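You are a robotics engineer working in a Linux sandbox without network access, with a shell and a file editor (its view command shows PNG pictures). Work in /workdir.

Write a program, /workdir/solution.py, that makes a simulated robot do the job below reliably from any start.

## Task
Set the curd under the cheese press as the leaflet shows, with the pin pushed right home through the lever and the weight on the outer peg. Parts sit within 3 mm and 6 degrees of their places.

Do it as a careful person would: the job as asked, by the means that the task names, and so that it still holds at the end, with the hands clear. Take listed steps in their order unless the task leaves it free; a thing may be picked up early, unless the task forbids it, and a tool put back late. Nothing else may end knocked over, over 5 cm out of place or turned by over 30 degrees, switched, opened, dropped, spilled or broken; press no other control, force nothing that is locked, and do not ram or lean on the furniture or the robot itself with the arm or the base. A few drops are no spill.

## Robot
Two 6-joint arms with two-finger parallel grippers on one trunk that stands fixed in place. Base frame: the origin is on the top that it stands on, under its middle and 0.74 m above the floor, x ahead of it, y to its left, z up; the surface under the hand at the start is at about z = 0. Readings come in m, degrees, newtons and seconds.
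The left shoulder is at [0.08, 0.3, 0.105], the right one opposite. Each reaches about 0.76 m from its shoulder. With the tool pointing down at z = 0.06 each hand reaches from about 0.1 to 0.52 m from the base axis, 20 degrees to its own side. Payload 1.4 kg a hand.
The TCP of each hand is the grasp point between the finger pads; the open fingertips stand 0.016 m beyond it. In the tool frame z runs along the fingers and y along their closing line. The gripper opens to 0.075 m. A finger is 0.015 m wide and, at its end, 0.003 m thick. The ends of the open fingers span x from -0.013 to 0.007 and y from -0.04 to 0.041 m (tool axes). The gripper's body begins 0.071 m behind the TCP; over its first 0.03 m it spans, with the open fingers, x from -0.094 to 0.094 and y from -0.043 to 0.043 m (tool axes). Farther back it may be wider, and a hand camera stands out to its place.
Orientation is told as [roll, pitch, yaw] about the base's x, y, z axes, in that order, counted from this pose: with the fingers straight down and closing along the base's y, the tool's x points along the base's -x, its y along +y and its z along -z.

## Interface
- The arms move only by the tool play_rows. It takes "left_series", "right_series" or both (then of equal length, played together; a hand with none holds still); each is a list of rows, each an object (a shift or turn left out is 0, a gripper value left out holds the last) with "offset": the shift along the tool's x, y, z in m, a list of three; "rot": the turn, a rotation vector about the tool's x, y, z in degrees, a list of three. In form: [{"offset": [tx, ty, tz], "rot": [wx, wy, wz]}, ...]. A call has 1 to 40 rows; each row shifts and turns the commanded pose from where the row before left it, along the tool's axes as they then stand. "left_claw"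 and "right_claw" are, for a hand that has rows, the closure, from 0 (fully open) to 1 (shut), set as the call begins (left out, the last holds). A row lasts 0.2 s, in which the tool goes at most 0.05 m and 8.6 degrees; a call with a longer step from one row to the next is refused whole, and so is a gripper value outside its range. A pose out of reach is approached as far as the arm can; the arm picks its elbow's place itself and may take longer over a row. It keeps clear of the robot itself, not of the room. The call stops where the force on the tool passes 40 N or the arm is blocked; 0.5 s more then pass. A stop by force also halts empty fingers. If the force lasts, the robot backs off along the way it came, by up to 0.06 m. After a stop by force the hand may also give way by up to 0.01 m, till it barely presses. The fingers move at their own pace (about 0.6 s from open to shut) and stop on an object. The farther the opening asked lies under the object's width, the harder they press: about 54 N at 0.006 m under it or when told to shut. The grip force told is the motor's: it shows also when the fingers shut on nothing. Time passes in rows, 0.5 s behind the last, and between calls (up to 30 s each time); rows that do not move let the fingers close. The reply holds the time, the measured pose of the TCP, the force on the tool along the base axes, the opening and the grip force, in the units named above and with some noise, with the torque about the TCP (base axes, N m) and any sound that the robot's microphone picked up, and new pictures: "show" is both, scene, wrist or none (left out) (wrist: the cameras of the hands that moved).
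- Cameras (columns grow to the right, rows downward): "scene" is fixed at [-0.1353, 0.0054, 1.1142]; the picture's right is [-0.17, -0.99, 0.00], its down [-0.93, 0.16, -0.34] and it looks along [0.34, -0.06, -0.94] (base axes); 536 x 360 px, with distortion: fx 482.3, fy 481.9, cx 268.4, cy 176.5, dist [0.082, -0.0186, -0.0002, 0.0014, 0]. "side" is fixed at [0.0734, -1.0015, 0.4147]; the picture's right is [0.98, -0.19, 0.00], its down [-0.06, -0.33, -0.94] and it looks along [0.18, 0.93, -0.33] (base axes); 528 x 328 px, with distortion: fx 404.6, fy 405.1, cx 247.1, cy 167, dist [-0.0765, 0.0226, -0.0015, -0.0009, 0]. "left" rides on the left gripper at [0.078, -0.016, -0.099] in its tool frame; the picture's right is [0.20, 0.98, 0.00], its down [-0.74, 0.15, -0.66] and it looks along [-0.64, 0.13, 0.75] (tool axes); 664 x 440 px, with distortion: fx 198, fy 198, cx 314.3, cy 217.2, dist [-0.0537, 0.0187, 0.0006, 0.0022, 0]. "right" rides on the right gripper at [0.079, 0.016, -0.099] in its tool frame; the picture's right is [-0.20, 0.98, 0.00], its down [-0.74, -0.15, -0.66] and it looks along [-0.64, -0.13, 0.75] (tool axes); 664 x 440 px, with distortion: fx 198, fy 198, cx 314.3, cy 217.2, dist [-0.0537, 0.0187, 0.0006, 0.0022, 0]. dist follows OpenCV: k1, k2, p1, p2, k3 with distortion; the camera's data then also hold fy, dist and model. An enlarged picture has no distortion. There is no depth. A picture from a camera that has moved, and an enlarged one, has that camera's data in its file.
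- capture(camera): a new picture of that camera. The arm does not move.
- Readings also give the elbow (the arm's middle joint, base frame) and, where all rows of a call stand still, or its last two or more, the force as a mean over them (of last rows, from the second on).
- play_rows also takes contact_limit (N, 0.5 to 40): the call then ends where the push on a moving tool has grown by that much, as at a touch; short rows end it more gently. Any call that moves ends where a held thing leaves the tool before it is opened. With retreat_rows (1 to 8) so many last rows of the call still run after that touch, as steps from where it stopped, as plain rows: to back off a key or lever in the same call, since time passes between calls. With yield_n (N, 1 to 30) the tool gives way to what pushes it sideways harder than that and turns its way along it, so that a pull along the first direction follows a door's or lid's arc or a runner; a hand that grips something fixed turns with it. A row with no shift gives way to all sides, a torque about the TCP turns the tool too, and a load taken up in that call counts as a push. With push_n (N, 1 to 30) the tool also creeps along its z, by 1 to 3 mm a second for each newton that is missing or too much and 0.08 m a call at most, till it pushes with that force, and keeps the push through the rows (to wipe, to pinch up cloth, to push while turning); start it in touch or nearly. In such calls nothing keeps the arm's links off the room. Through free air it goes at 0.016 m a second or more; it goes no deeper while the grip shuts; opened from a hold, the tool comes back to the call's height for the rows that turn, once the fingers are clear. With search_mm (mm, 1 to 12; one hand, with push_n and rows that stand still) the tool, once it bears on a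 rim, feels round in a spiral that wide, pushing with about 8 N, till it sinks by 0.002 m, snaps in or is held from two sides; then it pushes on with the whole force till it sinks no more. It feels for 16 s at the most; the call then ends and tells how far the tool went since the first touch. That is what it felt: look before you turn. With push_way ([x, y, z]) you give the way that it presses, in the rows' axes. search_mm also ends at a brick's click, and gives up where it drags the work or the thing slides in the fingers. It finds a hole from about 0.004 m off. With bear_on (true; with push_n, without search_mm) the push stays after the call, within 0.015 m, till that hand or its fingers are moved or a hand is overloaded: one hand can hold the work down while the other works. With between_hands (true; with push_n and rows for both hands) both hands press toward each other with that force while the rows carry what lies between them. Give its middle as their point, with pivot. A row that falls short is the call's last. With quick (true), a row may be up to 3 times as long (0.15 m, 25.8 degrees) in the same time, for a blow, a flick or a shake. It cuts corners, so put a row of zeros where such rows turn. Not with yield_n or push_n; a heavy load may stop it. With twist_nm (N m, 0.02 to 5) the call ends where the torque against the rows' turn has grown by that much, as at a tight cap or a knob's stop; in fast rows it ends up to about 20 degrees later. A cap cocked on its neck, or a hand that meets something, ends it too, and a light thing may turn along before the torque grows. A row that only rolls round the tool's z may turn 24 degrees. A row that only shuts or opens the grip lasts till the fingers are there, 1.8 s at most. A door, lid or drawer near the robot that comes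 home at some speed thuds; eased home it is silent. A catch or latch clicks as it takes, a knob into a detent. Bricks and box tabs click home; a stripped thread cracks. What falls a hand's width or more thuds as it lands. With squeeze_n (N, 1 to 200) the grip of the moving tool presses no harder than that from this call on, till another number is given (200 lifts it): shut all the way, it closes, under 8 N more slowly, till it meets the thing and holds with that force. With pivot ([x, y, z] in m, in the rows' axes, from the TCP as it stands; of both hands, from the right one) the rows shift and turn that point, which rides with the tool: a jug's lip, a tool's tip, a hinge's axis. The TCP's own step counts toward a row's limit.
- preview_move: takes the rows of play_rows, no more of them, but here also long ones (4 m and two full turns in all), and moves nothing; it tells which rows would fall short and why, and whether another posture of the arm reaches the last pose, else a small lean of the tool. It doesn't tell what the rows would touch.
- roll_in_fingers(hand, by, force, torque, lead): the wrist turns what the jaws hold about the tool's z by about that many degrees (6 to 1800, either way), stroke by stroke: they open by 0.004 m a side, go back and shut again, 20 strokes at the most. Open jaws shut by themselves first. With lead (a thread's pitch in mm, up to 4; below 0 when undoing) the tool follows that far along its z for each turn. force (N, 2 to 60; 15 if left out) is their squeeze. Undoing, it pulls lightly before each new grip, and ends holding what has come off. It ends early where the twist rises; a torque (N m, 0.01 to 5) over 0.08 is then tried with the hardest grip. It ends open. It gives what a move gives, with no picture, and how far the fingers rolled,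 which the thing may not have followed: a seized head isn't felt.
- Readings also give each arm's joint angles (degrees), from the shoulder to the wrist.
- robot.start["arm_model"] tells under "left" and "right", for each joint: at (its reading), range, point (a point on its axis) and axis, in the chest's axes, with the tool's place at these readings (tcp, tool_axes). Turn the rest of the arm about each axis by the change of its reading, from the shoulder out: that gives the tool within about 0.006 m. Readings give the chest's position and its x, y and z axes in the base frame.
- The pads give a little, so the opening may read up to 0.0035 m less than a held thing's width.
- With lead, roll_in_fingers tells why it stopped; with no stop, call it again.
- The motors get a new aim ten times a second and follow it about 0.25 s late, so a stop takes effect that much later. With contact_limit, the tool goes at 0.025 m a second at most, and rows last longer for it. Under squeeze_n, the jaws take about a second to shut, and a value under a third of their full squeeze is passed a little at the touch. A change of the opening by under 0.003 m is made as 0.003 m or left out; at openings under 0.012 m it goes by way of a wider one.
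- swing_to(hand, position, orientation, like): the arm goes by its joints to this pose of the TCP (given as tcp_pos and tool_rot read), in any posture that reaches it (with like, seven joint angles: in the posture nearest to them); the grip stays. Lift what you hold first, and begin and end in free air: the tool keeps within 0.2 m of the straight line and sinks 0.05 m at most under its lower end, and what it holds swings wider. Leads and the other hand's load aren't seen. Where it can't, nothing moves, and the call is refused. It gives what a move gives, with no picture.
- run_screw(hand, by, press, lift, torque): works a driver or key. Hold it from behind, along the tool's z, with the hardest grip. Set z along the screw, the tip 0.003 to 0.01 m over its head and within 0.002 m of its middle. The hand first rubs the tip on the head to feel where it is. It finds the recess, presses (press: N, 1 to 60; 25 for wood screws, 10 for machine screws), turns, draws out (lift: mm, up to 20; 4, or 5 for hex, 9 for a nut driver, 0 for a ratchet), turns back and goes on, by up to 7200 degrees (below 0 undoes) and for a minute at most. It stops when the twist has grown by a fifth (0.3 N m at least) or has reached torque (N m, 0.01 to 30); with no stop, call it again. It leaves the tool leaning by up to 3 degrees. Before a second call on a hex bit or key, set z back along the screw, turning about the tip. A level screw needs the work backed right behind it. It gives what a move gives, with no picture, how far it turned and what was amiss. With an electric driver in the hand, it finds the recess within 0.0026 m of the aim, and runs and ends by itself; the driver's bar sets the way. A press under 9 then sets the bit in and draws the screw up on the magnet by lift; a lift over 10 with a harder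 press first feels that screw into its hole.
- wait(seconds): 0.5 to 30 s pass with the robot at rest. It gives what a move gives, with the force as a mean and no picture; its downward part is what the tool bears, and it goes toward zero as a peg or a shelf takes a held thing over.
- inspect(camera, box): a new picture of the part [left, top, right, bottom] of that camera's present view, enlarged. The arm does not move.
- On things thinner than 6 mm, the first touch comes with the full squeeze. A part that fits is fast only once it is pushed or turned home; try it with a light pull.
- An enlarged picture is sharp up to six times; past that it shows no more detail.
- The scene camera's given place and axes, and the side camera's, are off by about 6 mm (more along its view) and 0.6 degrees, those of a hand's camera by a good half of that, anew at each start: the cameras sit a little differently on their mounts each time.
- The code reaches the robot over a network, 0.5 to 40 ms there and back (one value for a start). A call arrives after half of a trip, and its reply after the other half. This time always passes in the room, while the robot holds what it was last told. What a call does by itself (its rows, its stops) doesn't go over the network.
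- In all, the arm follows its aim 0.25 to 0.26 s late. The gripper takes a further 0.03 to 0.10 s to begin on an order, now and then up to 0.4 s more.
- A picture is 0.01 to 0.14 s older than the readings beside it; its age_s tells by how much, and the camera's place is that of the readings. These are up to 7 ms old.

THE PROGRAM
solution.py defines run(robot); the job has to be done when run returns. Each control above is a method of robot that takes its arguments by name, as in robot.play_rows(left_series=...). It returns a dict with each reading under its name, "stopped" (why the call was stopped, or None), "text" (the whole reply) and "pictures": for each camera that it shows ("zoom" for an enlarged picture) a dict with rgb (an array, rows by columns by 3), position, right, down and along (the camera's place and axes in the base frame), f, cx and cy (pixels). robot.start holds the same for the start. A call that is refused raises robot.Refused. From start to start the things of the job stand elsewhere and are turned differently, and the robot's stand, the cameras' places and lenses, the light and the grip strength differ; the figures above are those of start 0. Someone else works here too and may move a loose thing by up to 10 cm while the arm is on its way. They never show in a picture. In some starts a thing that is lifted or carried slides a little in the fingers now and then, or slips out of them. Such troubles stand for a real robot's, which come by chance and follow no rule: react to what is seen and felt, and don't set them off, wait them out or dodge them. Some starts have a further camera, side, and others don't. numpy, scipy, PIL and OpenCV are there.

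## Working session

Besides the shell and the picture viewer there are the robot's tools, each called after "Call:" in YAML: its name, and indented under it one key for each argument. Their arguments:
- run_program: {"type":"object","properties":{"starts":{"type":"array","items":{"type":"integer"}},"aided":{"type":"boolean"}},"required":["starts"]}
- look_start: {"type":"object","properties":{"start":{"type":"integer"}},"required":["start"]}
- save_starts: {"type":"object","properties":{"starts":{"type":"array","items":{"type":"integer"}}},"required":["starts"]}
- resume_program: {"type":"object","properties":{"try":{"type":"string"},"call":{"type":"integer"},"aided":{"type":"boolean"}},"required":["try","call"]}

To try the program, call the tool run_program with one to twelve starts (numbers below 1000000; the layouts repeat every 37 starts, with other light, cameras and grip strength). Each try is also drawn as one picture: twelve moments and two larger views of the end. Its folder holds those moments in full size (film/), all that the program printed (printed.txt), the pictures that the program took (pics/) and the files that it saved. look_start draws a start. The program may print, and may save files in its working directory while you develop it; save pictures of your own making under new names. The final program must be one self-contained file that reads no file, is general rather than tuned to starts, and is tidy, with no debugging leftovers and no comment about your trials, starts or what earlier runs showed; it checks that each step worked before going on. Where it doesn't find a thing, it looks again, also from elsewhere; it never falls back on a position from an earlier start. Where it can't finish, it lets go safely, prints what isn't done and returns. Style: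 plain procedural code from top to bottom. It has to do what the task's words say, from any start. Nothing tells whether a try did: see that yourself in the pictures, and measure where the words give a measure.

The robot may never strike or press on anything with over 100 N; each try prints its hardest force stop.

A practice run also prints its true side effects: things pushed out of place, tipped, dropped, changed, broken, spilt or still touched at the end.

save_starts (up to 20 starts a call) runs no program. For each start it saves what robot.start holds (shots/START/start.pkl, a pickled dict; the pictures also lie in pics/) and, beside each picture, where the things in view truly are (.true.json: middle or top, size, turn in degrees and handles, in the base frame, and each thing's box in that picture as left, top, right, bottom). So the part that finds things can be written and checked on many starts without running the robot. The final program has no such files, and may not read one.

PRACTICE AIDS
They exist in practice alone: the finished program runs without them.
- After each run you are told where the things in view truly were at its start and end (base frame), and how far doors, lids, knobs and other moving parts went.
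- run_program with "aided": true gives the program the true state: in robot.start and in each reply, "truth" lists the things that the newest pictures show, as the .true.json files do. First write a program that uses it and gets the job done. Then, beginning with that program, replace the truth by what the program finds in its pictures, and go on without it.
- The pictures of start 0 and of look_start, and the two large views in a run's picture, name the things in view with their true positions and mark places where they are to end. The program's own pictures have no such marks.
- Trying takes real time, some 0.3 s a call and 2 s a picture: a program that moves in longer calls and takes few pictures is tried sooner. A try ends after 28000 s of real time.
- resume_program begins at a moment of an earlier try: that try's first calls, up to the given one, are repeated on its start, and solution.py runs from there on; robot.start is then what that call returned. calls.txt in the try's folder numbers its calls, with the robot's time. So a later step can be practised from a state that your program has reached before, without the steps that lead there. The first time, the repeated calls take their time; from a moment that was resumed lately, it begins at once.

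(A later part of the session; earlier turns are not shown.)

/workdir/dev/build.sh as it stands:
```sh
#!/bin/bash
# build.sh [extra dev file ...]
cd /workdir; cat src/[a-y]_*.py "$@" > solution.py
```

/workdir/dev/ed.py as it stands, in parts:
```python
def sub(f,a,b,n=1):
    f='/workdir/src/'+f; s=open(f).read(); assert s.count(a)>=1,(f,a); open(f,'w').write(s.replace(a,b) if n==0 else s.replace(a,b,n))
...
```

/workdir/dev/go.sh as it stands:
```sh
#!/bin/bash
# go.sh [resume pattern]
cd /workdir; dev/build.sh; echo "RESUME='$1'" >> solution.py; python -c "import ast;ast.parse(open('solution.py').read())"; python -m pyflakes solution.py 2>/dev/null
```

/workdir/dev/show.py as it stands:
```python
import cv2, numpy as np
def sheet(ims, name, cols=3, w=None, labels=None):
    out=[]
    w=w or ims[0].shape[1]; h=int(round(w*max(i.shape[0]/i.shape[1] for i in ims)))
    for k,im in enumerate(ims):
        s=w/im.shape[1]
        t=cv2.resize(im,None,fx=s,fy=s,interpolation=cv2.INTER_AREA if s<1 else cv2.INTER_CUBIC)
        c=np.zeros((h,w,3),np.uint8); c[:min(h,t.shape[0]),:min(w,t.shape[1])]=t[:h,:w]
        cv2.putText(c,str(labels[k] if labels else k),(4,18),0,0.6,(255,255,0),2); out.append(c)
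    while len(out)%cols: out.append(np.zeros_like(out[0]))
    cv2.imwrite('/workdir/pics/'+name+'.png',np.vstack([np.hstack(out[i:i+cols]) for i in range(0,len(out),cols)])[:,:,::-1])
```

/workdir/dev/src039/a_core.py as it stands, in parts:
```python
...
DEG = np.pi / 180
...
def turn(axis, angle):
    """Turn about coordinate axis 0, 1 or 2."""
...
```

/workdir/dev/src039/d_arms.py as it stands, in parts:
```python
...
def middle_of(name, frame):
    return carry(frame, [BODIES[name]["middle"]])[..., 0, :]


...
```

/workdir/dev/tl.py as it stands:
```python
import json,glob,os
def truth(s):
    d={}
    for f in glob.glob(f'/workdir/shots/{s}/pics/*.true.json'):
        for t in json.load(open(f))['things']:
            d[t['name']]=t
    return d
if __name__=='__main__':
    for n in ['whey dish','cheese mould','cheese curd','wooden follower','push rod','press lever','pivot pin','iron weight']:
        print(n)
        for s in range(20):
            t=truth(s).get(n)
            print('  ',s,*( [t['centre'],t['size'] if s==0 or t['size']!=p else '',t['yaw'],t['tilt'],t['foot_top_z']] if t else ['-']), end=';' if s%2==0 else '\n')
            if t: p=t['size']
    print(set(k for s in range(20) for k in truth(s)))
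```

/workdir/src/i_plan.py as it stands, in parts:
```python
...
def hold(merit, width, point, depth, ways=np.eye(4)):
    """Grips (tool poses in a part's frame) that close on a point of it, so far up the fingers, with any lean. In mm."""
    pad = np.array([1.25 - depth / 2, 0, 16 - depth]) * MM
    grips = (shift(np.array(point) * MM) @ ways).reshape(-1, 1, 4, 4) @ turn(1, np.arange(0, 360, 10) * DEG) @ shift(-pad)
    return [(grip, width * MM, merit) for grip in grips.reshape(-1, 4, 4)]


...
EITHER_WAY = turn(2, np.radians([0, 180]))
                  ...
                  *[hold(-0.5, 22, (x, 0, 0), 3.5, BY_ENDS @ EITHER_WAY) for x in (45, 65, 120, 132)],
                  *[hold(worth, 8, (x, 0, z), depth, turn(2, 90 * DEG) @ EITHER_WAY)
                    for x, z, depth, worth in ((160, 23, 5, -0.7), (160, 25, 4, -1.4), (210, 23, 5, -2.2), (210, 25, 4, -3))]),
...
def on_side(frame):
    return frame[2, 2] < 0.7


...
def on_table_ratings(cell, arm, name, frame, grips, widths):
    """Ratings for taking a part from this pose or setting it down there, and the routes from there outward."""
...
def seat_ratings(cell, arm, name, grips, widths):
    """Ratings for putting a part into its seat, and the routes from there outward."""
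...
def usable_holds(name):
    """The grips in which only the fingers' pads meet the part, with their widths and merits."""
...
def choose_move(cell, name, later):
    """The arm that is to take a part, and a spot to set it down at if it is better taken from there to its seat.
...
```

View /workdir/runs/043_start66/film.png

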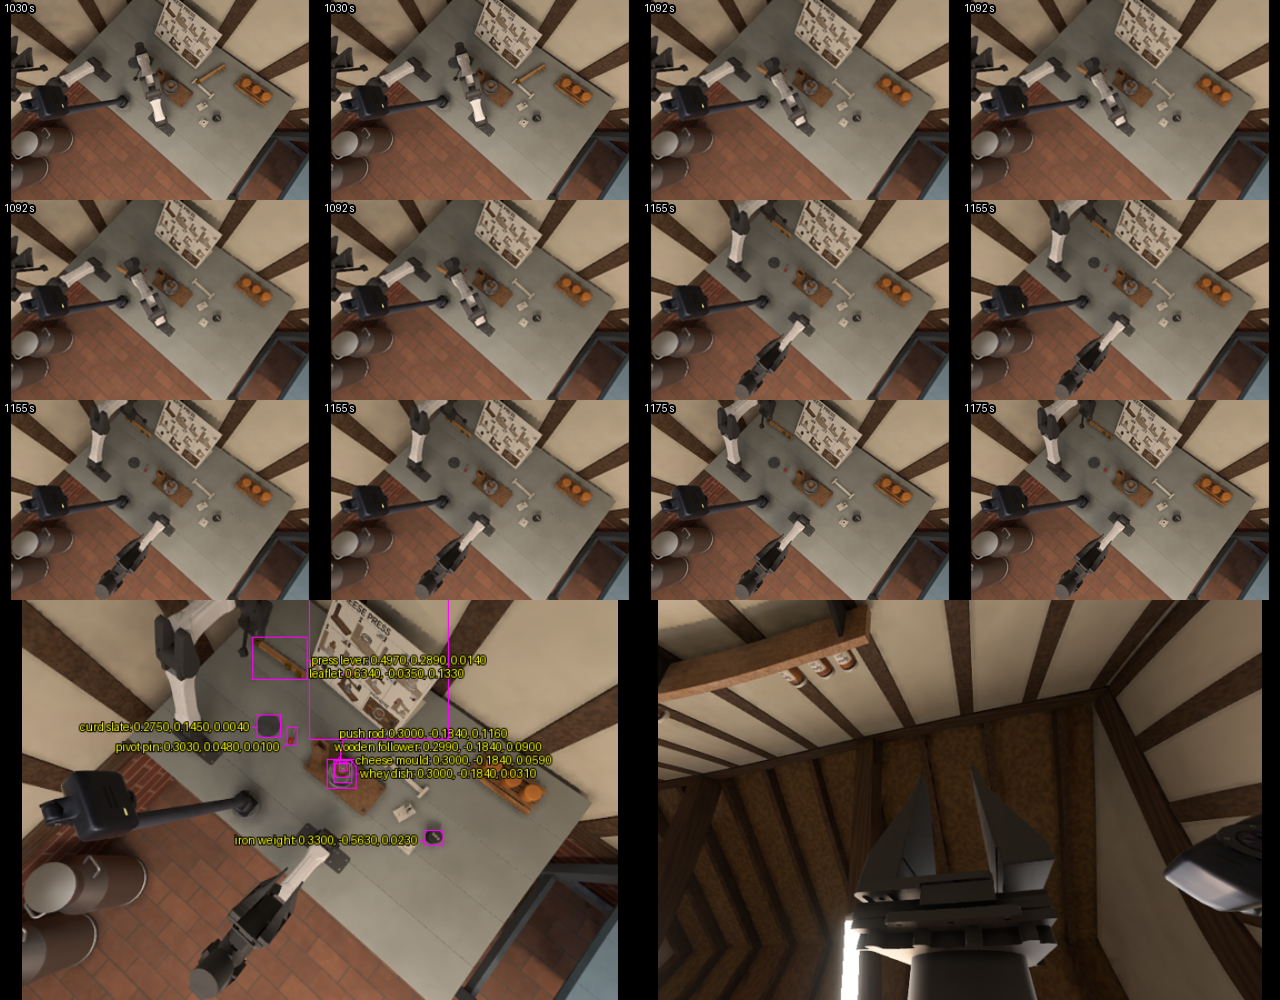

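```bash
cd /workdir; cp -r src dev/src043; cd dev; cat ed.py; python - <<'E'
from ed import *
sub('i_plan.py','''                  *[hold(worth, 8, (x, 0, z), depth''','''                  *[hold(-2.5, 25.5, (x, 0, 0), 7, turn(0, slant * DEG) @ EITHER_WAY) for x in (65, 120) for slant in (68, 112)],
                  *[hold(worth, 8, (x, 0, z), depth''')
E
export OMP_NUM_THREADS=1 OPENBLAS_NUM_THREADS=1
cat > t_c1.py <<'E'
from load import *
cell=pickle.load(open('/workdir/runs/043_start66/cp474_toward.pkl','rb'))
arm=cell['arms']['left']
g,w,m=usable_holds('lever'); print(len(g),np.unique(w,return_counts=True))
r,routes=on_table_ratings(cell,arm,'lever',cell['things']['lever'],g,w)
for W in np.unique(w): print(W,r[w==W].max())
t=time.time(); choose_move(cell,'lever',cell); print(time.time()-t)
E
python t_c1.py; cat ../src/e_motion.py
```

```text
def sub(f,a,b,n=1):
    f='/workdir/src/'+f; s=open(f).read(); assert s.count(a)>=1,(f,a); open(f,'w').write(s.replace(a,b) if n==0 else s.replace(a,b,n))
def put(f,name,text):
    """replace top-level def name (up to the next top-level statement) by text"""
    import re
    f='/workdir/src/'+f; s=open(f).read(); a=s.index('\ndef '+name+'(')+1
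    m=re.search(r'\n\n\n(?=\S)|\n*\Z',s[a:]); open(f,'w').write(s[:a]+text.strip('\n')+s[a+m.start():] if text.strip() else s[:a]+s[a+m.end():])
538 (array([0.01, 0.01, 0.02, 0.03]), array([100, 140, 162, 136]))
0.008 -inf
0.014 -inf
0.022 -inf
0.025500000000000002 1.8651195946599723
choose lever [-inf -inf] -3.76 left [166. 260.  14.  85.   0.   0.]
9.25945234298706
# ---------------------------------------------------------------- moving

JOINT_REACH = np.array([0.35, 0.45, 0.4, 0.27, 0.2, 0.15])
JOINT_SIGNS = {hand: np.array([sign, 1, 1, 1, sign, sign]) for hand, sign in zip(HANDS, (-1, 1))}
READY = np.radians([0, -20, 90, 60, 0, 0])
# The way from ready to leaning back out of the scene camera's view; its rows straddle the base axis.
LEANING_BACK = np.linspace(READY, np.radians([0, -65, 52, 70, 0, 0]), 13)


def note_readings(cell, reply):
    for hand, arm in cell["arms"].items():
        if hand + "_tcp_pos" in reply:
            arm.update(read=read_tool(reply, hand), gap=reply[hand + "_finger_gap"], force=np.array(reply[hand + "_contact_force"]))
            rough = np.radians(np.delete(reply[hand + "_joint angles"], 2) - (0, 0, 0, 0, 90, 0)) * JOINT_SIGNS[hand]
            exact = solve_joints(hand, arm["read"])
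            arm["q"] = exact if abs(exact - rough).max() < DEG else rough


def rows_through(arm, tools):
    tools = np.concatenate([[arm["read"]], tools])
    return [dict(offset=step[:3].tolist(), rot=np.degrees(step[3:]).tolist()) for step in untwist(inverse(tools[:-1]) @ tools[1:])]


def play(cell, arm, tools, **options):
    """Take the tool through poses, given as the arm reads them. Tells why it stopped, if it did."""
    rows = rows_through(arm, tools)
    for batch in batches(len(rows), 40):
        reply = cell["robot"].play_rows(**{arm["hand"] + "_series": rows[batch]}, **options)
        note_readings(cell, reply)
        if reply["stopped"]:
            return reply["stopped"]
    return None


def robot_agrees(cell, arm, tool):
    """Ask the robot whether it would take the tool to this pose, or would keep it off its own body."""
    q = np.linspace(arm["q"], posture_for(arm, tool), 21)[1:]
    text = cell["robot"].preview_move(**{arm["hand"] + "_series": rows_through(arm, link_frames(arm["hand"], q)[-1])})["text"]
    return "no clear posture" not in text or f"{len(q)} (" not in text


def play_joints(cell, arm, corners, pace=0.04, **options):
    """Go along straight lines in joint space, at most the pace in a row, easing in and out."""
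    corners = np.vstack([arm["q"], corners])
    fine = np.vstack([np.linspace(a, b, 40)[1:] for a, b in zip(corners, corners[1:])])
    fine = np.vstack([arm["q"], fine])
    tools = link_frames(arm["hand"], fine)[-1]
    steps = untwist(inverse(tools[:-1]) @ tools[1:])
    effort = np.maximum(np.linalg.norm(steps[:, :3], axis=1) / pace, np.linalg.norm(steps[:, 3:], axis=1) / min(7.5 * DEG, 4 * pace))
    effort = np.r_[0, np.cumsum(effort + 1e-9)]
    beats = np.arange(int(effort[-1]) + 3)
    speeds = np.minimum(np.minimum(beats + 1, beats[::-1] + 1) / 3, 1)
    marks = np.cumsum(speeds) / speeds.sum() * effort[-1]
    rows = np.stack([np.interp(marks, effort, joint) for joint in fine.T], -1)
    return play(cell, arm, link_frames(arm["hand"], rows)[-1], **options)


def expect_free(cell, stopped):
    if stopped:
        cell["upset"] = True
        raise Trouble(stopped)


def lean_over(cell, arm, postures):
    """Go on from the nearest of these postures to the last. Tells if the arm got there."""
    for _ in range(5):
        nearest = abs(postures - arm["q"])[:, 1:4].sum(1).argmin()
        if nearest == len(postures) - 1:
            return True
        play(cell, arm, link_frames(arm["hand"], postures[nearest:])[-1])
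    return False


def joint_distance(a, b):
    return np.linalg.norm((a - b) * JOINT_REACH, axis=-1)


def lift_toward_ready(q, share):
    return q + share * (READY - q) * (0, 1, 1, 1, 1, 0)


def shortest_free_way(nodes, free):
    """The corners of the shortest free way from the first posture to the second, through any of the others, or None."""
    lengths, checked = joint_distance(nodes[:, None], nodes) + 0.02, set()
    for _ in range(400):
        before = dijkstra(lengths, indices=1, return_predecessors=True)[1]
        if before[0] < 0:
            break
        route = [0]
        while route[-1] != 1:
            route.append(before[route[-1]])
        for a, b in zip(route, route[1:]):
            if (a, b) not in checked and not free(np.linspace(nodes[a], nodes[b], 2 + int(lengths[a, b] / 0.012))).all():
                lengths[a, b] = lengths[b, a] = 0
                break
            checked.add((a, b))
        else:
            return nodes[route[1:]]
    return None


def find_path(cell, arm, goal):
    """Corners of a short way through joint space that keeps clear of everything."""
    solids, ends = obstacles(cell, arm), np.array([arm["q"], goal])
    margin = 18 * MM if arm["calibrated"] else 45 * MM
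    at_ends = clearance(arm, ends, solids)

    def free(q):
        need = np.minimum(at_ends - 3 * MM + recovery * joint_distance(q[:, None], ends), margin).min(1)
        return (clearance(arm, q, solids) > need) & (joint_room(arm, q) > min(2 * DEG, joint_room(arm, ends).min() - DEG))

    between = [ends[0] + share * (ends[1] - ends[0]) for share in (0, 0.25, 0.5, 0.75, 1)]
    raised = [joints_for(arm, shift(rise * Z) @ true_frames(arm, q)[-1]) for q in between for rise in (0.03, 0.06, 0.1, 0.15)]
    folded = np.array([lift_toward_ready(q, share) for q in between for share in (0.15, 0.3, 0.5, 0.75, 1)])
    for recovery, scatter in ((0.2, 20 * DEG), (0.1, 30 * DEG), (0.04, 12 * DEG), (0.04, 40 * DEG)):
        nodes = np.vstack([raised, folded, np.repeat(folded, 4, 0) + cell["dice"].normal(0, scatter, (4 * len(folded), 6))])
        nodes = nodes[joint_room(arm, nodes) > 3 * DEG]
        corners = shortest_free_way(np.vstack([ends, nodes[free(nodes)]]), free)
        if corners is not None:
            return corners
    raise Trouble(f"the {arm['hand']} arm has no free way")


def stand_up(cell, arm):
    if arm["q"][1] < -35 * DEG and joint_room(arm, arm["q"]) < -0.2:
        lean_over(cell, arm, LEANING_BACK[::-1])


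def travel(cell, arm, goal):
    """Go through free air to a posture."""
    stand_up(cell, arm)
    for _ in range(3):
        expect_free(cell, play_joints(cell, arm, find_path(cell, arm, goal), 0.025 if arm["held"] else 0.04))
        if joint_distance(arm["q"], goal) < 0.03:
            return
    raise Trouble(f"the {arm['hand']} arm does not get where it should")


def parked(arm):
    return joint_distance(arm["q"], LEANING_BACK[-1]) < 0.05


def park(cell, arm):
    for _ in range(0 if parked(arm) else 3):
        travel(cell, arm, READY)
        if lean_over(cell, arm, LEANING_BACK):
            return


def make_way(cell, arm):
    for other in cell["arms"].values():
        if other is not arm:
            park(cell, other)


def glide(cell, arm, tool, pace=0.012, **options):
    """Move the tool along a straight line, as far as the arm reaches. Tells why it stopped, if it did."""
    start = tool_pose(arm)
    gap = gap_between(start, tool)
    count = int(max(np.linalg.norm(gap[:3]) / pace, np.linalg.norm(gap[3:]) / (4 * DEG))) + 1
    tools = nudged(start, np.linspace(0, 1, count + 1)[1:, None] * gap)
    tools = tools[np.logical_and.accumulate(joint_room(arm, joints_for(arm, tools)) > -7 * DEG)]
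    return play(cell, arm, link_frames(arm["hand"], posture_for(arm, tools))[-1], **options) if len(tools) else None


def miss(frame, goal):
    """How far a pose is from its goal, counting a degree as a millimetre."""
    angle = np.arccos((((frame[..., :3, :3] * goal[..., :3, :3]).sum((-1, -2)) - 1) / 2).clip(-1, 1))
    return np.hypot(np.linalg.norm(frame[..., :3, 3] - goal[..., :3, 3], axis=-1), angle * MM / DEG)


def settle(cell, arm, tool, tolerance):
    """Bring the tool to a pose through free air, correcting for what the soft joints leave over."""
    attainable = true_frames(arm, posture_for(arm, tool))[-1]
    if not miss(attainable, tool) < 10 * MM:
        raise Trouble(f"the {arm['hand']} arm does not reach there")
    tool = attainable
    for _ in range(5):
        if miss(tool_pose(arm), tool) < tolerance:
            break
        expect_free(cell, glide(cell, arm, tool))
    say("settle", np.round(gap_between(tool_pose(arm), tool) * UNITS, 2), _)  #dbg
    if miss(tool_pose(arm), tool) > 5 * MM:
        raise Trouble(f"the {arm['hand']} arm does not get where it should")


def feel_to(cell, arm, tool, limit, pace=0.004):
    """Move in a straight line until the pose is reached or something is in the way. Gives the distance left."""
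    left = np.inf
    for _ in range(3):
        glide(cell, arm, tool, pace, contact_limit=limit)
        before, left = left, np.linalg.norm(gap_between(tool_pose(arm), tool)[:3])
        say("feel", np.round(gap_between(tool_pose(arm), tool) * UNITS, 1), arm["force"])  #dbg
        if left < 2 * MM or left > before - 1.5 * MM:
            break
    return left


def set_fingers(cell, arm, gap, squeeze=30):
    if gap == 0 or abs(gap - arm["gap"]) > 3 * MM:
        closure = {arm["hand"] + "_claw": float(np.clip(1 - gap / OPEN, 0, 1))}
        play(cell, arm, np.array([arm["read"]] * (2 if gap else 4)), squeeze_n=squeeze, **closure)


def withdraw(cell, arm):
    glide(cell, arm, tool_pose(arm) @ shift(-0.045 * Z), 0.008)
```

```bash
cd /workdir; dev/go.sh '043_start66/cp474*'; tail -3 solution.py
```

```text
    cell["robot"] = Counted(robot, cell.pop("n")); cell["robot"].start = cell.pop("start"); note_readings(cell, robot.start)  #dbg
    cell.setdefault("doubted", None); return cell  #dbg
RESUME='043_start66/cp474*'
```

Call:
resume_program:
  try: "043_start66"
  call: 474

```text
start 66: the program ran to its end; ended at 1450 s after 220 calls; force stops 0; side effects: none; picture: runs/044_start66/film.png
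truly, at the start (base frame, m): whey dish middle [0.376, 0.011, 0.011], turned -79.0 degrees; cheese mould middle [0.138, 0.129, 0.035], turned 136.0 degrees; cheese curd middle [0.38, 0.188, 0.024], turned -33.0 degrees; wooden follower middle [0.173, -0.333, 0.018], turned -25.0 degrees; push rod middle [0.145, -0.542, 0.022], turned 128.0 degrees; press lever middle [0.555, -0.353, 0.015], turned -17.0 degrees; pivot pin middle [0.31, -0.417, 0.01], turned 170.0 degrees; iron weight middle [0.33, -0.563, 0.023], turned -95.0 degrees; lever rest middle [0.442, -0.366, 0.007], turned -94.0 degrees; pin rest middle [0.34, -0.439, 0.014], turned -110.0 degrees; curd slate middle [0.275, 0.145, 0.004], turned -90.0 degrees; rod rest middle [0.255, -0.515, 0.01], turned -90.0 degrees; leaflet middle [0.634, -0.035, 0.133], turned -93.0 degrees; ripening cheese middle [0.65, -0.565, 0.034], turned -90.0 degrees; ripening cheese middle [0.65, -0.64, 0.034], turned -90.0 degrees; ripening slats middle [0.65, -0.64, 0.007], turned -90.0 degrees
truly, at the end (base frame, m): whey dish middle [0.3, -0.184, 0.031], turned -141.0 degrees; cheese mould middle [0.3, -0.184, 0.059], turned 150.0 degrees; wooden follower middle [0.299, -0.184, 0.09], turned -161.0 degrees; push rod middle [0.3, -0.185, 0.116], turned -132.0 degrees; press lever middle [0.299, -0.203, 0.158], turned -90.0 degrees; pivot pin middle [0.292, -0.095, 0.15], turned -90.0 degrees; iron weight middle [0.3, -0.307, 0.182], turned -50.0 degrees
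The curd is under the press.
```

```bash
cd /workdir; grep -n "" runs/044_start66/log.txt | grep -v "^[0-9]*:\[v\|settle\|:feel" | head -70
```

```text
1:===== lever
2:choose pin [5.3  5.16] 6.8 left None
3:choose weight [-inf 5.88] 7.38 right None
4:choose lever [-inf -inf] -3.76 left [166. 260.  14.  85.   0.   0.]
5:checkpoint 474 lever
6:look lever 0.72 [-1.2  0.1 -0.7 -0.4 -0.9  0.7] [498.2 291.8  13.3]
8:plan left 1.15 423 [-7. 42. 71. 65.  3. 81.] vetoes 0
9:look lever 0.79 [-0.3  1.   3.3  1.3 -0.3  0.5] [498.8 292.7  14.1]
11:plan left 1.23 423 [-7. 42. 71. 65.  2. 80.] vetoes 0
13:look lever 0.77 [ 0.1 -0.8  1.7  0.6  0.3 -0.1] [498.8 291.9  14.7]
15:plan left 1.27 423 [-7. 42. 71. 66.  1. 80.] vetoes 0
19:closed lever 0.0238 [-0.7  0.1  1.   0.1  0.2  0. ]
21:grip lever 0.89 0.89 [ 0.6 -0.2  1.  -0.   0.3  0.1] 0.0238
22:plan left 4.06 2 [-17.  10. 119.  57. -14. -18.] vetoes 0
24:grip lever 0.87 0.87 [ 0.8  0.1 -0.3 -0.1  0.2 -0.1] 0.0238
27:===== lever
28:choose pin [5.3  5.16] 7.8 left None
29:choose weight [-inf 5.88] 8.38 right None
30:choose lever [-inf -inf] 0.65 left [388. 194.  11.   0.   0.  80.]
31:checkpoint 507 lever
32:look lever 0.55 [ 3.9  2.7 -5.7 -1.7 -1.5  0.7] [276.4 256.5  12.3]
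34:search near lever 0.71
36:look lever 0.75 [-0.3  0.9  1.1 -0.5 -0.4 -0.3] [277.4 256.8  14.8]
38:plan left 3.69 477 [-33.  25. 107.  67. -22.  53.] vetoes 0
39:look lever 0.74 [-1.5 -0.4 -0.3  1.6 -0.1 -0.2] [275.9 255.7  14.5]
41:plan left 3.55 477 [-34.  26. 107.  67. -23.  52.] vetoes 0
43:look lever 0.77 [-0.3  0.8 -0.8  0.2 -0.7  0.1] [275.6 256.8  15. ]
45:plan left 3.53 477 [-34.  25. 108.  67. -23.  51.] vetoes 0
48:closed lever 0.0067 [-0.5 -1.1 -1.4 -0.3  0.4 -0.1]
49:roll [-0.1  0.2 -0.2  0.  -0.   0. ] [-0.7 -0.5 -1.4]
50:roll [-0.4  1.2 -0.7  0.2  0.2 -0.2] [ 4.9 -4.1 -1.4]
51:roll [-0.3  0.2 -1.4  0.3  0.3  0. ] [ 3.6 -2.6 -0.6]
52:roll [-0.7 -0.3 -2.1 -0.4 -0.2 -0. ] [ 4.1 -1.3 -1.2]
53:roll [ 0.  -0.7 -1.7  0.1  0.1  0.1] [ 3.1 -0.8 -0.8]
54:roll [-0.1 -0.3 -1.7 -0.2 -0.3 -0.1] [ 0.6 -0.1  0.1]
55:roll [ 1.2  0.6 -1.4  0.2 -0.  -0.2] [-3.7 -2.7 -1.1]
58:grip lever 0.38 0.7 [ 0.6  0.4  1.1  0.6 -0.5  1.6] 0.0067
59:plan left 5.35 2 [ 14.  -0. 130.  15.  16.  17.] vetoes 0
62:grip lever 0.73 0.72 [-0.2  0.4  0.5  0.3 -0.4  0.5] 0.0067
66:===== lever
67:choose pin [5.3  5.16] 8.8 left None
68:choose weight [-inf 5.88] 9.38 right None
69:choose lever [3.19 -inf] 6.69 left None
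70:checkpoint 548 lever
71:look lever 0.77 [-0.8  0.2 -1.7  1.1  0.1 -0.5] [409.3 299.8  20.4]
73:plan left 0.92 9 [ -20.   26.  101.   64.  -38. -104.] vetoes 0
74:look lever 0.74 [-1.3  1.3  1.2 -0.9  0.2 -0.9] [409.7 301.   19.9]
76:plan left 1.17 9 [ -20.   25.  102.   62.  -37. -102.] vetoes 0
78:look lever 0.8 [1.1 1.8 0.  0.  0.2 0.2] [410.5 302.9  19.9]
80:plan left 3.14 9 [ -20.   25.  102.   63.  -37. -101.] vetoes 0
83:closed lever 0.0134 [ 0.2  0.7 -0.2  0.3 -0.2 -0.1]
85:grip lever 0.83 0.83 [-0.   0.1 -0.7 -0.1 -0.  -0.1] 0.0134
86:plan left 2.4 0 [-56.  31.  63.  52.  24.  28.] vetoes 0
88:grip lever 0.82 0.82 [-0.  -0.1 -0.   0.1 -0.   0.1] 0.0134
89:press 0.77 [-1.8  0.3  0.3 -0.1  0.1 -0.2]
92:grip lever 0.78 0.78 [ 0.  -0.  -0.1  0.  -0.  -0. ] 0.0134
96:grip lever 0.75 0.75 [-0.   0.   0.   0.1  0.1  0. ] 0.0134
97:inside lever [1.2 4.6 0.4]
103:grip lever 0.52 0.52 [ 0.5  0.4  0.   0.3 -0.3  0.2] 0.0134
104:inside lever [-0.6  1.2  0.5]
105:press 0.79 [-1.   0.2 -0.4 -0.   0.2  0. ]
107:placed lever True 0.7 [-1.2  1.7 -2.   0.1 -0.3 -1.3]
109:seated lever [-2.   2.1  1.4]
110:===== pin
111:choose pin [5.3  5.16] 6.8 left None
112:checkpoint 595 pin
113:plan left 5.3 65 [-65.  17. 114.  48. -17.  95.] vetoes 0
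114:look pin 0.82 [-0.1  0.2 -0.9  0.5 -1.5  0.5] [304.6  46.8   9.3]
116:plan left 4.97 65 [-66.  18. 115.  48. -19.  94.] vetoes 0
118:look pin 0.81 [ 0.9  0.8  0.   0.1 -0.4  0.2] [305.5  47.6   9.4]
```

```bash
cd /workdir/dev; export OMP_NUM_THREADS=1 OPENBLAS_NUM_THREADS=1; (timeout 560 python t_rand.py 0 30 > r1.txt 2>&1 &) ; timeout 560 python t_rand.py 30 60 > r2.txt 2>&1; sleep 5; cat r1.txt r2.txt
```

```text
0 28 0.015 0.3 -70 -55 [0.49, -0.316] ['r:4.36 direct 2.86'] 4s
1 11 -0.035 0.3 0 96 [0.416, -0.2] ['r:5.83 direct 4.33'] 1s
2 28 -0.185 0.3 70 -69 [0.467, -0.319] ['r:-5.2', 'l:0.81', 'l:4.49 direct 0.99'] 26s
3 19 -0.335 0.3 -70 -94 [0.513, -0.669] ['r:1.1', 'l:5.65 direct 3.15'] 12s
4 17 0.315 0.3 -70 83 [0.514, -0.086] ['r:-0.6', 'r:6.18 direct 3.68'] 11s
5 16 0.165 0.3 0 -93 [0.532, -0.139] ['r:4.25 direct 2.75'] 3s
6 10 -0.035 0.25 70 101 [0.493, -0.395] ['r:-8.0', 'l:-5.68', 'l:-1.19', 'l:9.08 direct 4.58'] 32s
7 30 0.015 0.3 -70 -75 [0.391, -0.287] ['r:4.15 direct 2.65'] 5s
8 17 -0.185 0.3 -70 -21 [0.412, -0.608] ['r:-0.08', 'l:5.98 direct 3.48'] 14s
9 10 0.165 0.25 0 -79 [0.457, -0.049] ['r:4.89 direct 3.39'] 2s
10 18 0.315 0.3 0 -27 [0.534, 0.163] ['l:1.09', 'l:3.59 direct 1.09'] 13s
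11 3 -0.285 0.3 0 -9 [0.404, -0.471] ['r:0.07 direct -1.43'] 8s
12 14 -0.185 0.3 70 102 [0.511, -0.588] ['r:-4.47', 'l:0.09', 'r:7.7 direct 4.2'] 27s
13 29 0.165 0.3 0 83 [0.53, -0.212] ['r:3.83', 'l:6.33 direct 3.83'] 6s
14 3 0.165 0.3 0 -8 [0.533, -0.043] ['r:3.41', 'r:5.91 direct 3.41'] 5s
15 30 0.065 0.3 0 -89 [0.453, -0.341] ['r:5.39 direct 3.89'] 1s
16 12 0.015 0.3 -70 -110 [0.507, -0.368] ['r:3.07 direct 1.57'] 7s
17 17 0.165 0.3 0 -116 [0.484, -0.235] ['r:4.56 direct 3.06'] 3s
18 29 -0.085 0.3 -70 -93 [0.523, -0.403] ['r:4.41 direct 2.91'] 4s
19 14 -0.085 0.3 -70 109 [0.511, -0.476] ['r:2.78 direct 1.28'] 12s
20 29 -0.185 0.3 -70 -78 [0.438, -0.602] ['r:2.0', 'l:6.61 direct 4.11'] 14s
21 7 0.165 0.3 0 -95 [0.565, -0.031] ['r:3.42', 'r:5.92 direct 3.42'] 5s
22 18 -0.085 0.3 70 -124 [0.562, -0.377] ['r:-7.35', 'l:-1.66', 'l:4.53', 'l:9.03 direct 4.53'] 30s
23 0 0.065 0.25 0 -98 [0.412, -0.169] ['r:6.06 direct 4.56'] 1s
24 9 -0.185 0.25 -70 76 [0.511, -0.532] ['r:-3.98', 'r:4.06 direct 1.56'] 16s
25 12 -0.285 0.3 70 -106 [0.55, -0.687] ['l:-inf'] 1s
26 28 -0.035 0.3 70 93 [0.472, -0.28] ['r:-8.03', 'l:-2.72', 'l:1.79', 'l:7.97 direct 3.47'] 36s
27 0 0.065 0.25 0 -88 [0.391, -0.152] ['r:5.78 direct 4.28'] 1s
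28 15 0.165 0.3 70 10 [0.536, -0.033] ['r:-0.61', 'r:3.78', 'r:7.28 direct 3.78'] 19s
29 30 -0.335 0.3 -70 -100 [0.476, -0.613] ['r:1.44', 'l:5.94 direct 3.44'] 14s
30 2 -0.185 0.3 0 -12 [0.548, -0.418] ['l:-inf'] 1s
31 13 0.315 0.3 0 105 [0.499, 0.014] ['l:2.05', 'l:4.55 direct 2.05'] 10s
32 29 -0.285 0.3 0 26 [0.568, -0.551] ['r:1.97', 'r:4.47 direct 1.97'] 12s
33 29 -0.085 0.3 70 -101 [0.457, -0.45] ['r:-0.32', 'r:3.79', 'r:8.09 direct 4.59'] 19s
34 1 -0.335 0.3 -70 -95 [0.413, -0.584] ['r:2.32 direct 0.82'] 11s
35 2 -0.085 0.3 0 -84 [0.537, -0.465] ['r:4.46', 'l:6.96 direct 4.46'] 5s
36 9 -0.285 0.25 -70 12 [0.551, -0.543] ['r:-5.39', 'r:1.68', 'l:7.18 direct 3.68'] 22s
37 3 0.065 0.3 0 -87 [0.403, -0.129] ['r:5.49 direct 3.99'] 1s
38 5 -0.035 0.3 0 -68 [0.53, -0.265] ['r:4.5', 'r:7.0 direct 4.5'] 5s
39 31 -0.035 0.3 0 101 [0.514, -0.388] ['r:5.7 direct 4.2'] 1s
40 13 0.065 0.3 70 -89 [0.406, -0.331] ['r:-3.95', 'r:-1.37', 'r:7.38 direct 3.88'] 25s
41 15 0.315 0.3 0 -101 [0.518, -0.098] ['r:-0.92', 'l:1.58 direct -0.92'] 14s
42 2 0.065 0.3 0 -100 [0.424, -0.353] ['r:5.74 direct 4.24'] 1s
43 12 0.015 0.3 70 -101 [0.461, -0.213] ['r:-7.47', 'l:1.21', 'l:7.45 direct 3.95'] 26s
44 16 -0.285 0.3 -70 -104 [0.542, -0.626] ['r:1.84', 'l:6.67 direct 4.17'] 14s
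45 30 0.015 0.3 -70 -111 [0.445, -0.167] ['r:4.13 direct 2.63'] 5s
46 12 0.315 0.3 -70 -91 [0.509, 0.088] ['l:2.04 direct 0.54'] 12s
47 2 0.065 0.3 0 84 [0.43, -0.346] ['r:4.83 direct 3.33'] 3s
48 3 -0.085 0.3 -70 77 [0.531, -0.442] ['r:-1.82 direct -3.32'] 14s
49 1 -0.085 0.3 0 -74 [0.431, -0.359] ['r:5.3 direct 3.8'] 1s
50 18 0.165 0.3 70 -87 [0.395, -0.258] ['r:-2.9', 'r:1.46', 'r:7.25 direct 3.75'] 27s
51 9 0.315 0.25 0 99 [0.469, -0.013] ['r:-0.14', 'l:2.36 direct -0.14'] 14s
52 31 0.015 0.3 70 111 [0.382, -0.354] ['r:-4.0', 'r:0.42', 'r:4.66', 'r:9.16 direct 4.66'] 28s
53 18 -0.335 0.3 0 103 [0.545, -0.627] ['r:4.33', 'r:7.0 direct 4.5'] 5s
54 7 -0.185 0.3 70 -62 [0.525, -0.377] ['r:-3.97', 'l:-0.69', 'l:3.34', 'r:8.66 direct 4.16'] 33s
55 31 0.165 0.3 -70 87 [0.417, -0.239] ['r:3.61 direct 2.11'] 4s
56 8 0.065 0.3 70 -98 [0.552, -0.249] ['r:-3.81', 'r:0.31', 'r:7.58 direct 4.08'] 25s
57 1 0.065 0.3 0 -86 [0.429, -0.166] ['r:5.37 direct 3.87'] 1s
58 12 -0.185 0.3 0 -115 [0.532, -0.574] ['r:4.2', 'r:6.7 direct 4.2'] 5s
59 18 0.015 0.3 70 -91 [0.56, -0.366] ['l:-inf'] 1s
```

```bash
cd /workdir/dev; export OMP_NUM_THREADS=1 OPENBLAS_NUM_THREADS=1; cat t_why2.py; python - <<'E'
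from ed import *
sub('i_plan.py','''                  *[hold(-2.5, 25.5, (x, 0, 0), 7, turn(0, slant * DEG) @ EITHER_WAY) for x in (65, 120) for slant in (68, 112)],
''','''                  *[hold(-2.5, 25.5, (x, 0, 0), depth, turn(0, slant * DEG) @ EITHER_WAY)
                    for x in (65, 120) for slant, depth in ((56, 4.5), (68, 7), (112, 7), (124, 4.5))],
''')
E
python t_why2.py 25 30 59; for s in 25 30 59 48; do python t_rand.py $s $((s+1)); done
```

```text
from t_rand import *
for s in map(int,sys.argv[1:]):
    cell,info=make(s); print(info,{n:(f[:2,3]*1000).round().tolist() for n,f in cell['things'].items() if n not in list(PARTS)[:5]})
    g,w,m=usable_holds('lever'); a=cell['arms']['right']; f=cell['things']['lever']
    r,routes=on_table_ratings(cell,a,'lever',f,g,w)
    solids = TRUNK + cell["walls"] + thing_solids(cell, ['lever'])
    for W in np.unique(w):
        rt=routes[w==W,0]; ok=(rt[:,0,2,2]<-.2)&(abs(rt[:,0,2,1])<.55); rt=rt[ok]
        if not len(rt): continue
        q=joints_for(a,rt); room=joint_room(a,q).min(1); R=room>-5*DEG
        print('  width',W,'n',len(rt),'reach',R.sum(),end=' ')
        if R.any():
            fr=true_frames(a,q[R].reshape(-1,6)); fi=ball_clearance(fr[-1],finger_pair(opening(W)),solids,.01).reshape(R.sum(),-1).min(1); pa=ball_clearance(fr[-1],PALM_BALLS,solids).reshape(R.sum(),-1).min(1); li=link_clearance(fr,solids).reshape(R.sum(),-1).min(1)
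            print('fingers ok',(fi>-.0015).sum(),(fi.max()*1000).round(1),'palm ok',(pa>.002).sum(),(pa.max()*1000).round(1),'links ok',(li>.002).sum(),(li.max()*1000).round(1),'best',r[w==W].max())
        else: print()
(12, -0.285, np.float64(0.3), 70, -106, [0.55, -0.687]) {'press': [301.0, -285.0], 'leaflet': [533.0, -316.0], 'cheeses': [652.0, -741.0], 'pin': [348.0, -591.0], 'slate': [275.0, 45.0], 'weight': [222.0, -716.0], 'pin rest': [364.0, -525.0], 'rod rest': [256.0, -615.0], 'lever': [586.0, -586.0]}
  width 0.008 n 54 reach 0 
  width 0.022 n 78 reach 0 
  width 0.025500000000000002 n 67 reach 0 
(2, -0.185, np.float64(0.3), 0, -12, [0.548, -0.418]) {'press': [301.0, -185.0], 'leaflet': [483.0, -148.0], 'pin': [300.0, -434.0], 'slate': [276.0, 146.0], 'weight': [339.0, -630.0], 'pin rest': [351.0, -426.0], 'rod rest': [256.0, -516.0], 'lever rest': [481.0, -517.0], 'lever': [443.0, -395.0]}
  width 0.008 n 88 reach 0 
  width 0.014 n 67 reach 21 fingers ok 21 3.0 palm ok 0 -10.1 links ok 21 60.0 best -inf
(18, 0.015, np.float64(0.3), 70, -91, [0.56, -0.366]) {'press': [301.0, 15.0], 'leaflet': [549.0, 117.0], 'cheeses': [652.0, -442.0], 'pin': [300.0, -223.0], 'slate': [275.0, 344.0], 'weight': [358.0, -351.0], 'pin rest': [317.0, -182.0], 'rod rest': [255.0, -316.0], 'lever rest': [445.0, -301.0], 'lever': [570.0, -259.0]}
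  width 0.008 n 54 reach 0 
  width 0.022 n 78 reach 0 
  width 0.025500000000000002 n 67 reach 29 fingers ok 25 1.2 palm ok 27 55.4 links ok 29 60.0 best 1.447177194955679
25 12 -0.285 0.3 70 -106 [0.55, -0.687] ['l:-inf'] 1s
30 2 -0.185 0.3 0 -12 [0.548, -0.418] ['l:-inf'] 1s
59 18 0.015 0.3 70 -91 [0.56, -0.366] ['r:-3.37', 'r:3.7', 'r:8.18 direct 4.68'] 21s
48 3 -0.085 0.3 -70 77 [0.531, -0.442] ['r:3.11 direct 1.61'] 7s
```

```bash
cd /workdir/dev; export OMP_NUM_THREADS=1 OPENBLAS_NUM_THREADS=1; cat > t_c2.py <<'E'
from load import *
g,w,m=usable_holds('lever')
for f in sorted(glob.glob('/workdir/runs/04[1234]_start*/cp*lever*'))+sorted(glob.glob('/workdir/runs/039_start*/cp*lever*')):
    cell=pickle.load(open(f,'rb'))
    if 'lever' not in cell['things'] or not on_side(cell['things']['lever']): continue
    print(f[14:],np.round(middle_of('lever',cell['things']['lever'])*1000),Rotation.from_matrix(cell['things']['lever'][:3,:3]).as_euler('xyz',degrees=True).round())
    for arm in cell['arms'].values():
        r,_=on_table_ratings(cell,arm,'lever',cell['things']['lever'],g,w)
        s,_=seat_ratings(cell,arm,'lever',g,w)
        t=r.max(1)+s.max(1)+m
        print('  ',arm['hand'],{round(W*1000,1):round(t[w==W].max(),2) for W in np.unique(w)})
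E
python t_c2.py
```

```text
041_start62/cp272_lever.pkl [ 500. -368.   12.] [ -70.    0. -120.]
   left {np.float64(8.0): np.float64(-inf), np.float64(14.0): np.float64(-inf), np.float64(22.0): np.float64(-inf), np.float64(25.5): np.float64(-inf)}
   right {np.float64(8.0): np.float64(-inf), np.float64(14.0): np.float64(-inf), np.float64(22.0): np.float64(0.73), np.float64(25.5): np.float64(1.42)}
041_start62/cp310_lever.pkl [ 319. -483.   26.] [ -69.    1. -101.]
   left {np.float64(8.0): np.float64(-inf), np.float64(14.0): np.float64(-inf), np.float64(22.0): np.float64(-inf), np.float64(25.5): np.float64(-inf)}
   right {np.float64(8.0): np.float64(-inf), np.float64(14.0): np.float64(-inf), np.float64(22.0): np.float64(3.88), np.float64(25.5): np.float64(2.62)}
041_start65/cp279_lever.pkl [ 516. -344.   12.] [-71.   0. -75.]
   left {np.float64(8.0): np.float64(-inf), np.float64(14.0): np.float64(-inf), np.float64(22.0): np.float64(-inf), np.float64(25.5): np.float64(-inf)}
   right {np.float64(8.0): np.float64(-inf), np.float64(14.0): np.float64(-inf), np.float64(22.0): np.float64(1.13), np.float64(25.5): np.float64(1.46)}
041_start66/cp401_lever.pkl [ 555. -352.   14.] [ 90.   0. -17.]
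   left {np.float64(8.0): np.float64(-inf), np.float64(14.0): np.float64(-inf), np.float64(22.0): np.float64(-inf), np.float64(25.5): np.float64(-inf)}
   right {np.float64(8.0): np.float64(-inf), np.float64(14.0): np.float64(-inf), np.float64(22.0): np.float64(-inf), np.float64(25.5): np.float64(-inf)}
042_start66/cp401_lever.pkl [ 555. -352.   14.] [ 90.   0. -17.]
   left {np.float64(8.0): np.float64(-inf), np.float64(14.0): np.float64(-inf), np.float64(22.0): np.float64(-inf), np.float64(25.5): np.float64(-inf)}
   right {np.float64(8.0): np.float64(-inf), np.float64(14.0): np.float64(-inf), np.float64(22.0): np.float64(-inf), np.float64(25.5): np.float64(-inf)}
042_start66/cp436_lever.pkl [188.  84.  15.] [ 84.  -1. 100.]
   left {np.float64(8.0): np.float64(-inf), np.float64(14.0): np.float64(-inf), np.float64(22.0): np.float64(-inf), np.float64(25.5): np.float64(-inf)}
   right {np.float64(8.0): np.float64(-inf), np.float64(14.0): np.float64(-inf), np.float64(22.0): np.float64(-inf), np.float64(25.5): np.float64(-inf)}
043_start66/cp436_lever.pkl [188.  84.  15.] [ 84.  -1. 100.]
   left {np.float64(8.0): np.float64(-inf), np.float64(14.0): np.float64(-inf), np.float64(22.0): np.float64(-inf), np.float64(25.5): np.float64(-inf)}
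   right {np.float64(8.0): np.float64(-inf), np.float64(14.0): np.float64(-inf), np.float64(22.0): np.float64(-inf), np.float64(25.5): np.float64(-inf)}
044_start66/cp474_lever.pkl [498. 292.  13.] [ 70.  -1. -88.]
   left {np.float64(8.0): np.float64(-inf), np.float64(14.0): np.float64(-inf), np.float64(22.0): np.float64(-inf), np.float64(25.5): np.float64(-inf)}
   right {np.float64(8.0): np.float64(-inf), np.float64(14.0): np.float64(-inf), np.float64(22.0): np.float64(-inf), np.float64(25.5): np.float64(-inf)}
044_start66/cp507_lever.pkl [273. 252.  15.] [85.  0.  0.]
   left {np.float64(8.0): np.float64(-inf), np.float64(14.0): np.float64(-inf), np.float64(22.0): np.float64(-inf), np.float64(25.5): np.float64(-inf)}
   right {np.float64(8.0): np.float64(-inf), np.float64(14.0): np.float64(-inf), np.float64(22.0): np.float64(-inf), np.float64(25.5): np.float64(-inf)}
039_start28/cp269_lever.pkl [ 515. -343.   12.] [-71.   0. -75.]
   left {np.float64(8.0): np.float64(-inf), np.float64(14.0): np.float64(-inf), np.float64(22.0): np.float64(-inf), np.float64(25.5): np.float64(-inf)}
   right {np.float64(8.0): np.float64(-inf), np.float64(14.0): np.float64(-inf), np.float64(22.0): np.float64(1.04), np.float64(25.5): np.float64(1.51)}
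039_start29/cp300_lever.pkl [ 567. -335.   14.] [-70.  -0. -18.]
   left {np.float64(8.0): np.float64(-inf), np.float64(14.0): np.float64(-inf), np.float64(22.0): np.float64(-inf), np.float64(25.5): np.float64(-inf)}
   right {np.float64(8.0): np.float64(-inf), np.float64(14.0): np.float64(-inf), np.float64(22.0): np.float64(-inf), np.float64(25.5): np.float64(-inf)}
```

```bash
cd /workdir; grep -n "" runs/041_start62/log.txt | grep -v "^[0-9]*:\[v\|settle\|:feel" | sed -n '/checkpoint 272/,/checkpoint 310/p' | cut -c1-200; dev/go.sh '041_start62/cp272* 041_start65/cp279*'
```

```text
270:checkpoint 272 lever
271:look lever 0.87 [-0.3  1.3 -1.2  0.4  1.3  0.1] [ 499.6 -366.7   11.4]
273:plan right 4.36 317 [-14.  31.  86.  44.   7.  13.] vetoes 0
274:look lever 0.87 [-0.1  0.5  1.3 -0.5 -0.1 -0.3] [ 499.  -366.    13.4]
276:plan right 4.27 317 [-14.  31.  87.  44.   8.  14.] vetoes 0
278:look lever 0.88 [ 0.5 -0.6 -0.7 -0.4 -0.1 -0.3] [ 499.  -366.3   13.3]
280:plan right 4.32 317 [-14.  31.  87.  44.   8.  14.] vetoes 0
283:closed lever 0.0068 [-0.6 -1.2 -0.8 -0.  -0.1  0.3]
286:grip lever 0.17 0.3 [-4.3 -0.2  5.9  0.6 -5.8  0.1] 0.0068
287:TROUBLE the lever is not in the fingers as it should be 
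288:plan right 0.44 212 [-43.  12. 112.  39.  -8. -34.] vetoes 0
291:grip lever 0.39 0.39 [-0.4 -0.  -0.   0.3 -0.1 -0.2] 0.0071
295:===== lever
296:choose pin [-inf 4.06] 6.56 right None
297:choose weight [-inf 5.87] 8.37 right None
298:choose lever [-inf  3.9] 6.4 right None
299:checkpoint 310 lever
```

Call:
resume_program:
  try: "041_start62"
  call: 272

```text
start 62: the program ran to its end; ended at 572 s after 179 calls; force stops 0; side effects: none; picture: runs/045_start62/film.png
truly, at the start (base frame, m): whey dish middle [0.137, 0.126, 0.011], turned -113.0 degrees; cheese mould middle [0.449, 0.046, 0.035], turned 61.0 degrees; cheese curd middle [0.409, 0.266, 0.028], turned 179.0 degrees; wooden follower middle [0.204, -0.169, 0.018], turned 10.0 degrees; push rod middle [0.339, -0.21, 0.022], turned -144.0 degrees; press lever middle [0.499, -0.367, 0.014], turned -120.0 degrees; pivot pin middle [0.395, -0.134, 0.01], turned -1.0 degrees; iron weight middle [0.363, -0.406, 0.023], turned 176.0 degrees; lever rest middle [0.436, -0.302, 0.007], turned -89.0 degrees; curd slate middle [0.4, 0.204, 0.004], turned -125.0 degrees; pin rest middle [0.45, -0.161, 0.014], turned -120.0 degrees; rod rest middle [0.255, -0.315, 0.01], turned -90.0 degrees; ripening cheese middle [0.65, -0.365, 0.034], turned -90.0 degrees; ripening cheese middle [0.65, -0.44, 0.034], turned -90.0 degrees; ripening slats middle [0.65, -0.44, 0.007], turned -90.0 degrees; leaflet middle [0.637, 0.073, 0.133], turned -95.0 degrees
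truly, at the end (base frame, m): whey dish middle [0.301, 0.015, 0.031], turned -113.0 degrees; cheese mould middle [0.301, 0.016, 0.059], turned 89.0 degrees; cheese curd middle [0.302, 0.016, 0.048], turned 146.0 degrees; wooden follower middle [0.3, 0.016, 0.09], turned -6.0 degrees; push rod middle [0.3, 0.015, 0.116], turned -99.0 degrees; press lever middle [0.301, -0.003, 0.158], turned -90.0 degrees; pivot pin middle [0.292, 0.105, 0.15], turned -89.0 degrees; iron weight middle [0.3, -0.106, 0.182], turned -123.0 degrees
The curd is under the press.
```

Call:
resume_program:
  try: "041_start65"
  call: 279

```text
start 65: the program ran to its end; ended at 527 s after 149 calls; force stops 0; side effects: none; picture: runs/046_start65/film.png
truly, at the start (base frame, m): whey dish middle [0.427, 0.168, 0.011], turned 39.0 degrees; cheese mould middle [0.24, 0.224, 0.035], turned 23.0 degrees; cheese curd middle [0.058, 0.143, 0.024], turned -53.0 degrees; wooden follower middle [0.479, -0.164, 0.018], turned -81.0 degrees; push rod middle [0.172, -0.111, 0.022], turned 142.0 degrees; press lever middle [0.516, -0.343, 0.014], turned -75.0 degrees; pivot pin middle [0.329, -0.165, 0.01], turned -135.0 degrees; iron weight middle [0.337, -0.338, 0.023], turned -93.0 degrees; pin rest middle [0.35, -0.225, 0.014], turned -90.0 degrees; lever rest middle [0.449, -0.368, 0.007], turned -60.0 degrees; curd slate middle [0.275, 0.345, 0.004], turned -90.0 degrees; rod rest middle [0.255, -0.315, 0.01], turned -90.0 degrees; ripening cheese middle [0.65, -0.365, 0.034], turned -90.0 degrees; ripening cheese middle [0.65, -0.44, 0.034], turned -90.0 degrees; ripening slats middle [0.65, -0.44, 0.007], turned -90.0 degrees; ripening cheese middle [0.65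, -0.515, 0.034], turned -90.0 degrees
truly, at the end (base frame, m): whey dish middle [0.3, 0.016, 0.031], turned -66.0 degrees; cheese mould middle [0.301, 0.016, 0.059], turned 8.0 degrees; cheese curd middle [0.303, 0.016, 0.048], turned -127.0 degrees; wooden follower middle [0.3, 0.016, 0.09], turned -22.0 degrees; push rod middle [0.3, 0.015, 0.116], turned 157.0 degrees; press lever middle [0.301, -0.003, 0.158], turned -90.0 degrees; pivot pin middle [0.292, 0.105, 0.15], turned 91.0 degrees; iron weight middle [0.3, -0.106, 0.183], turned -47.0 degrees
The curd is under the press.
```

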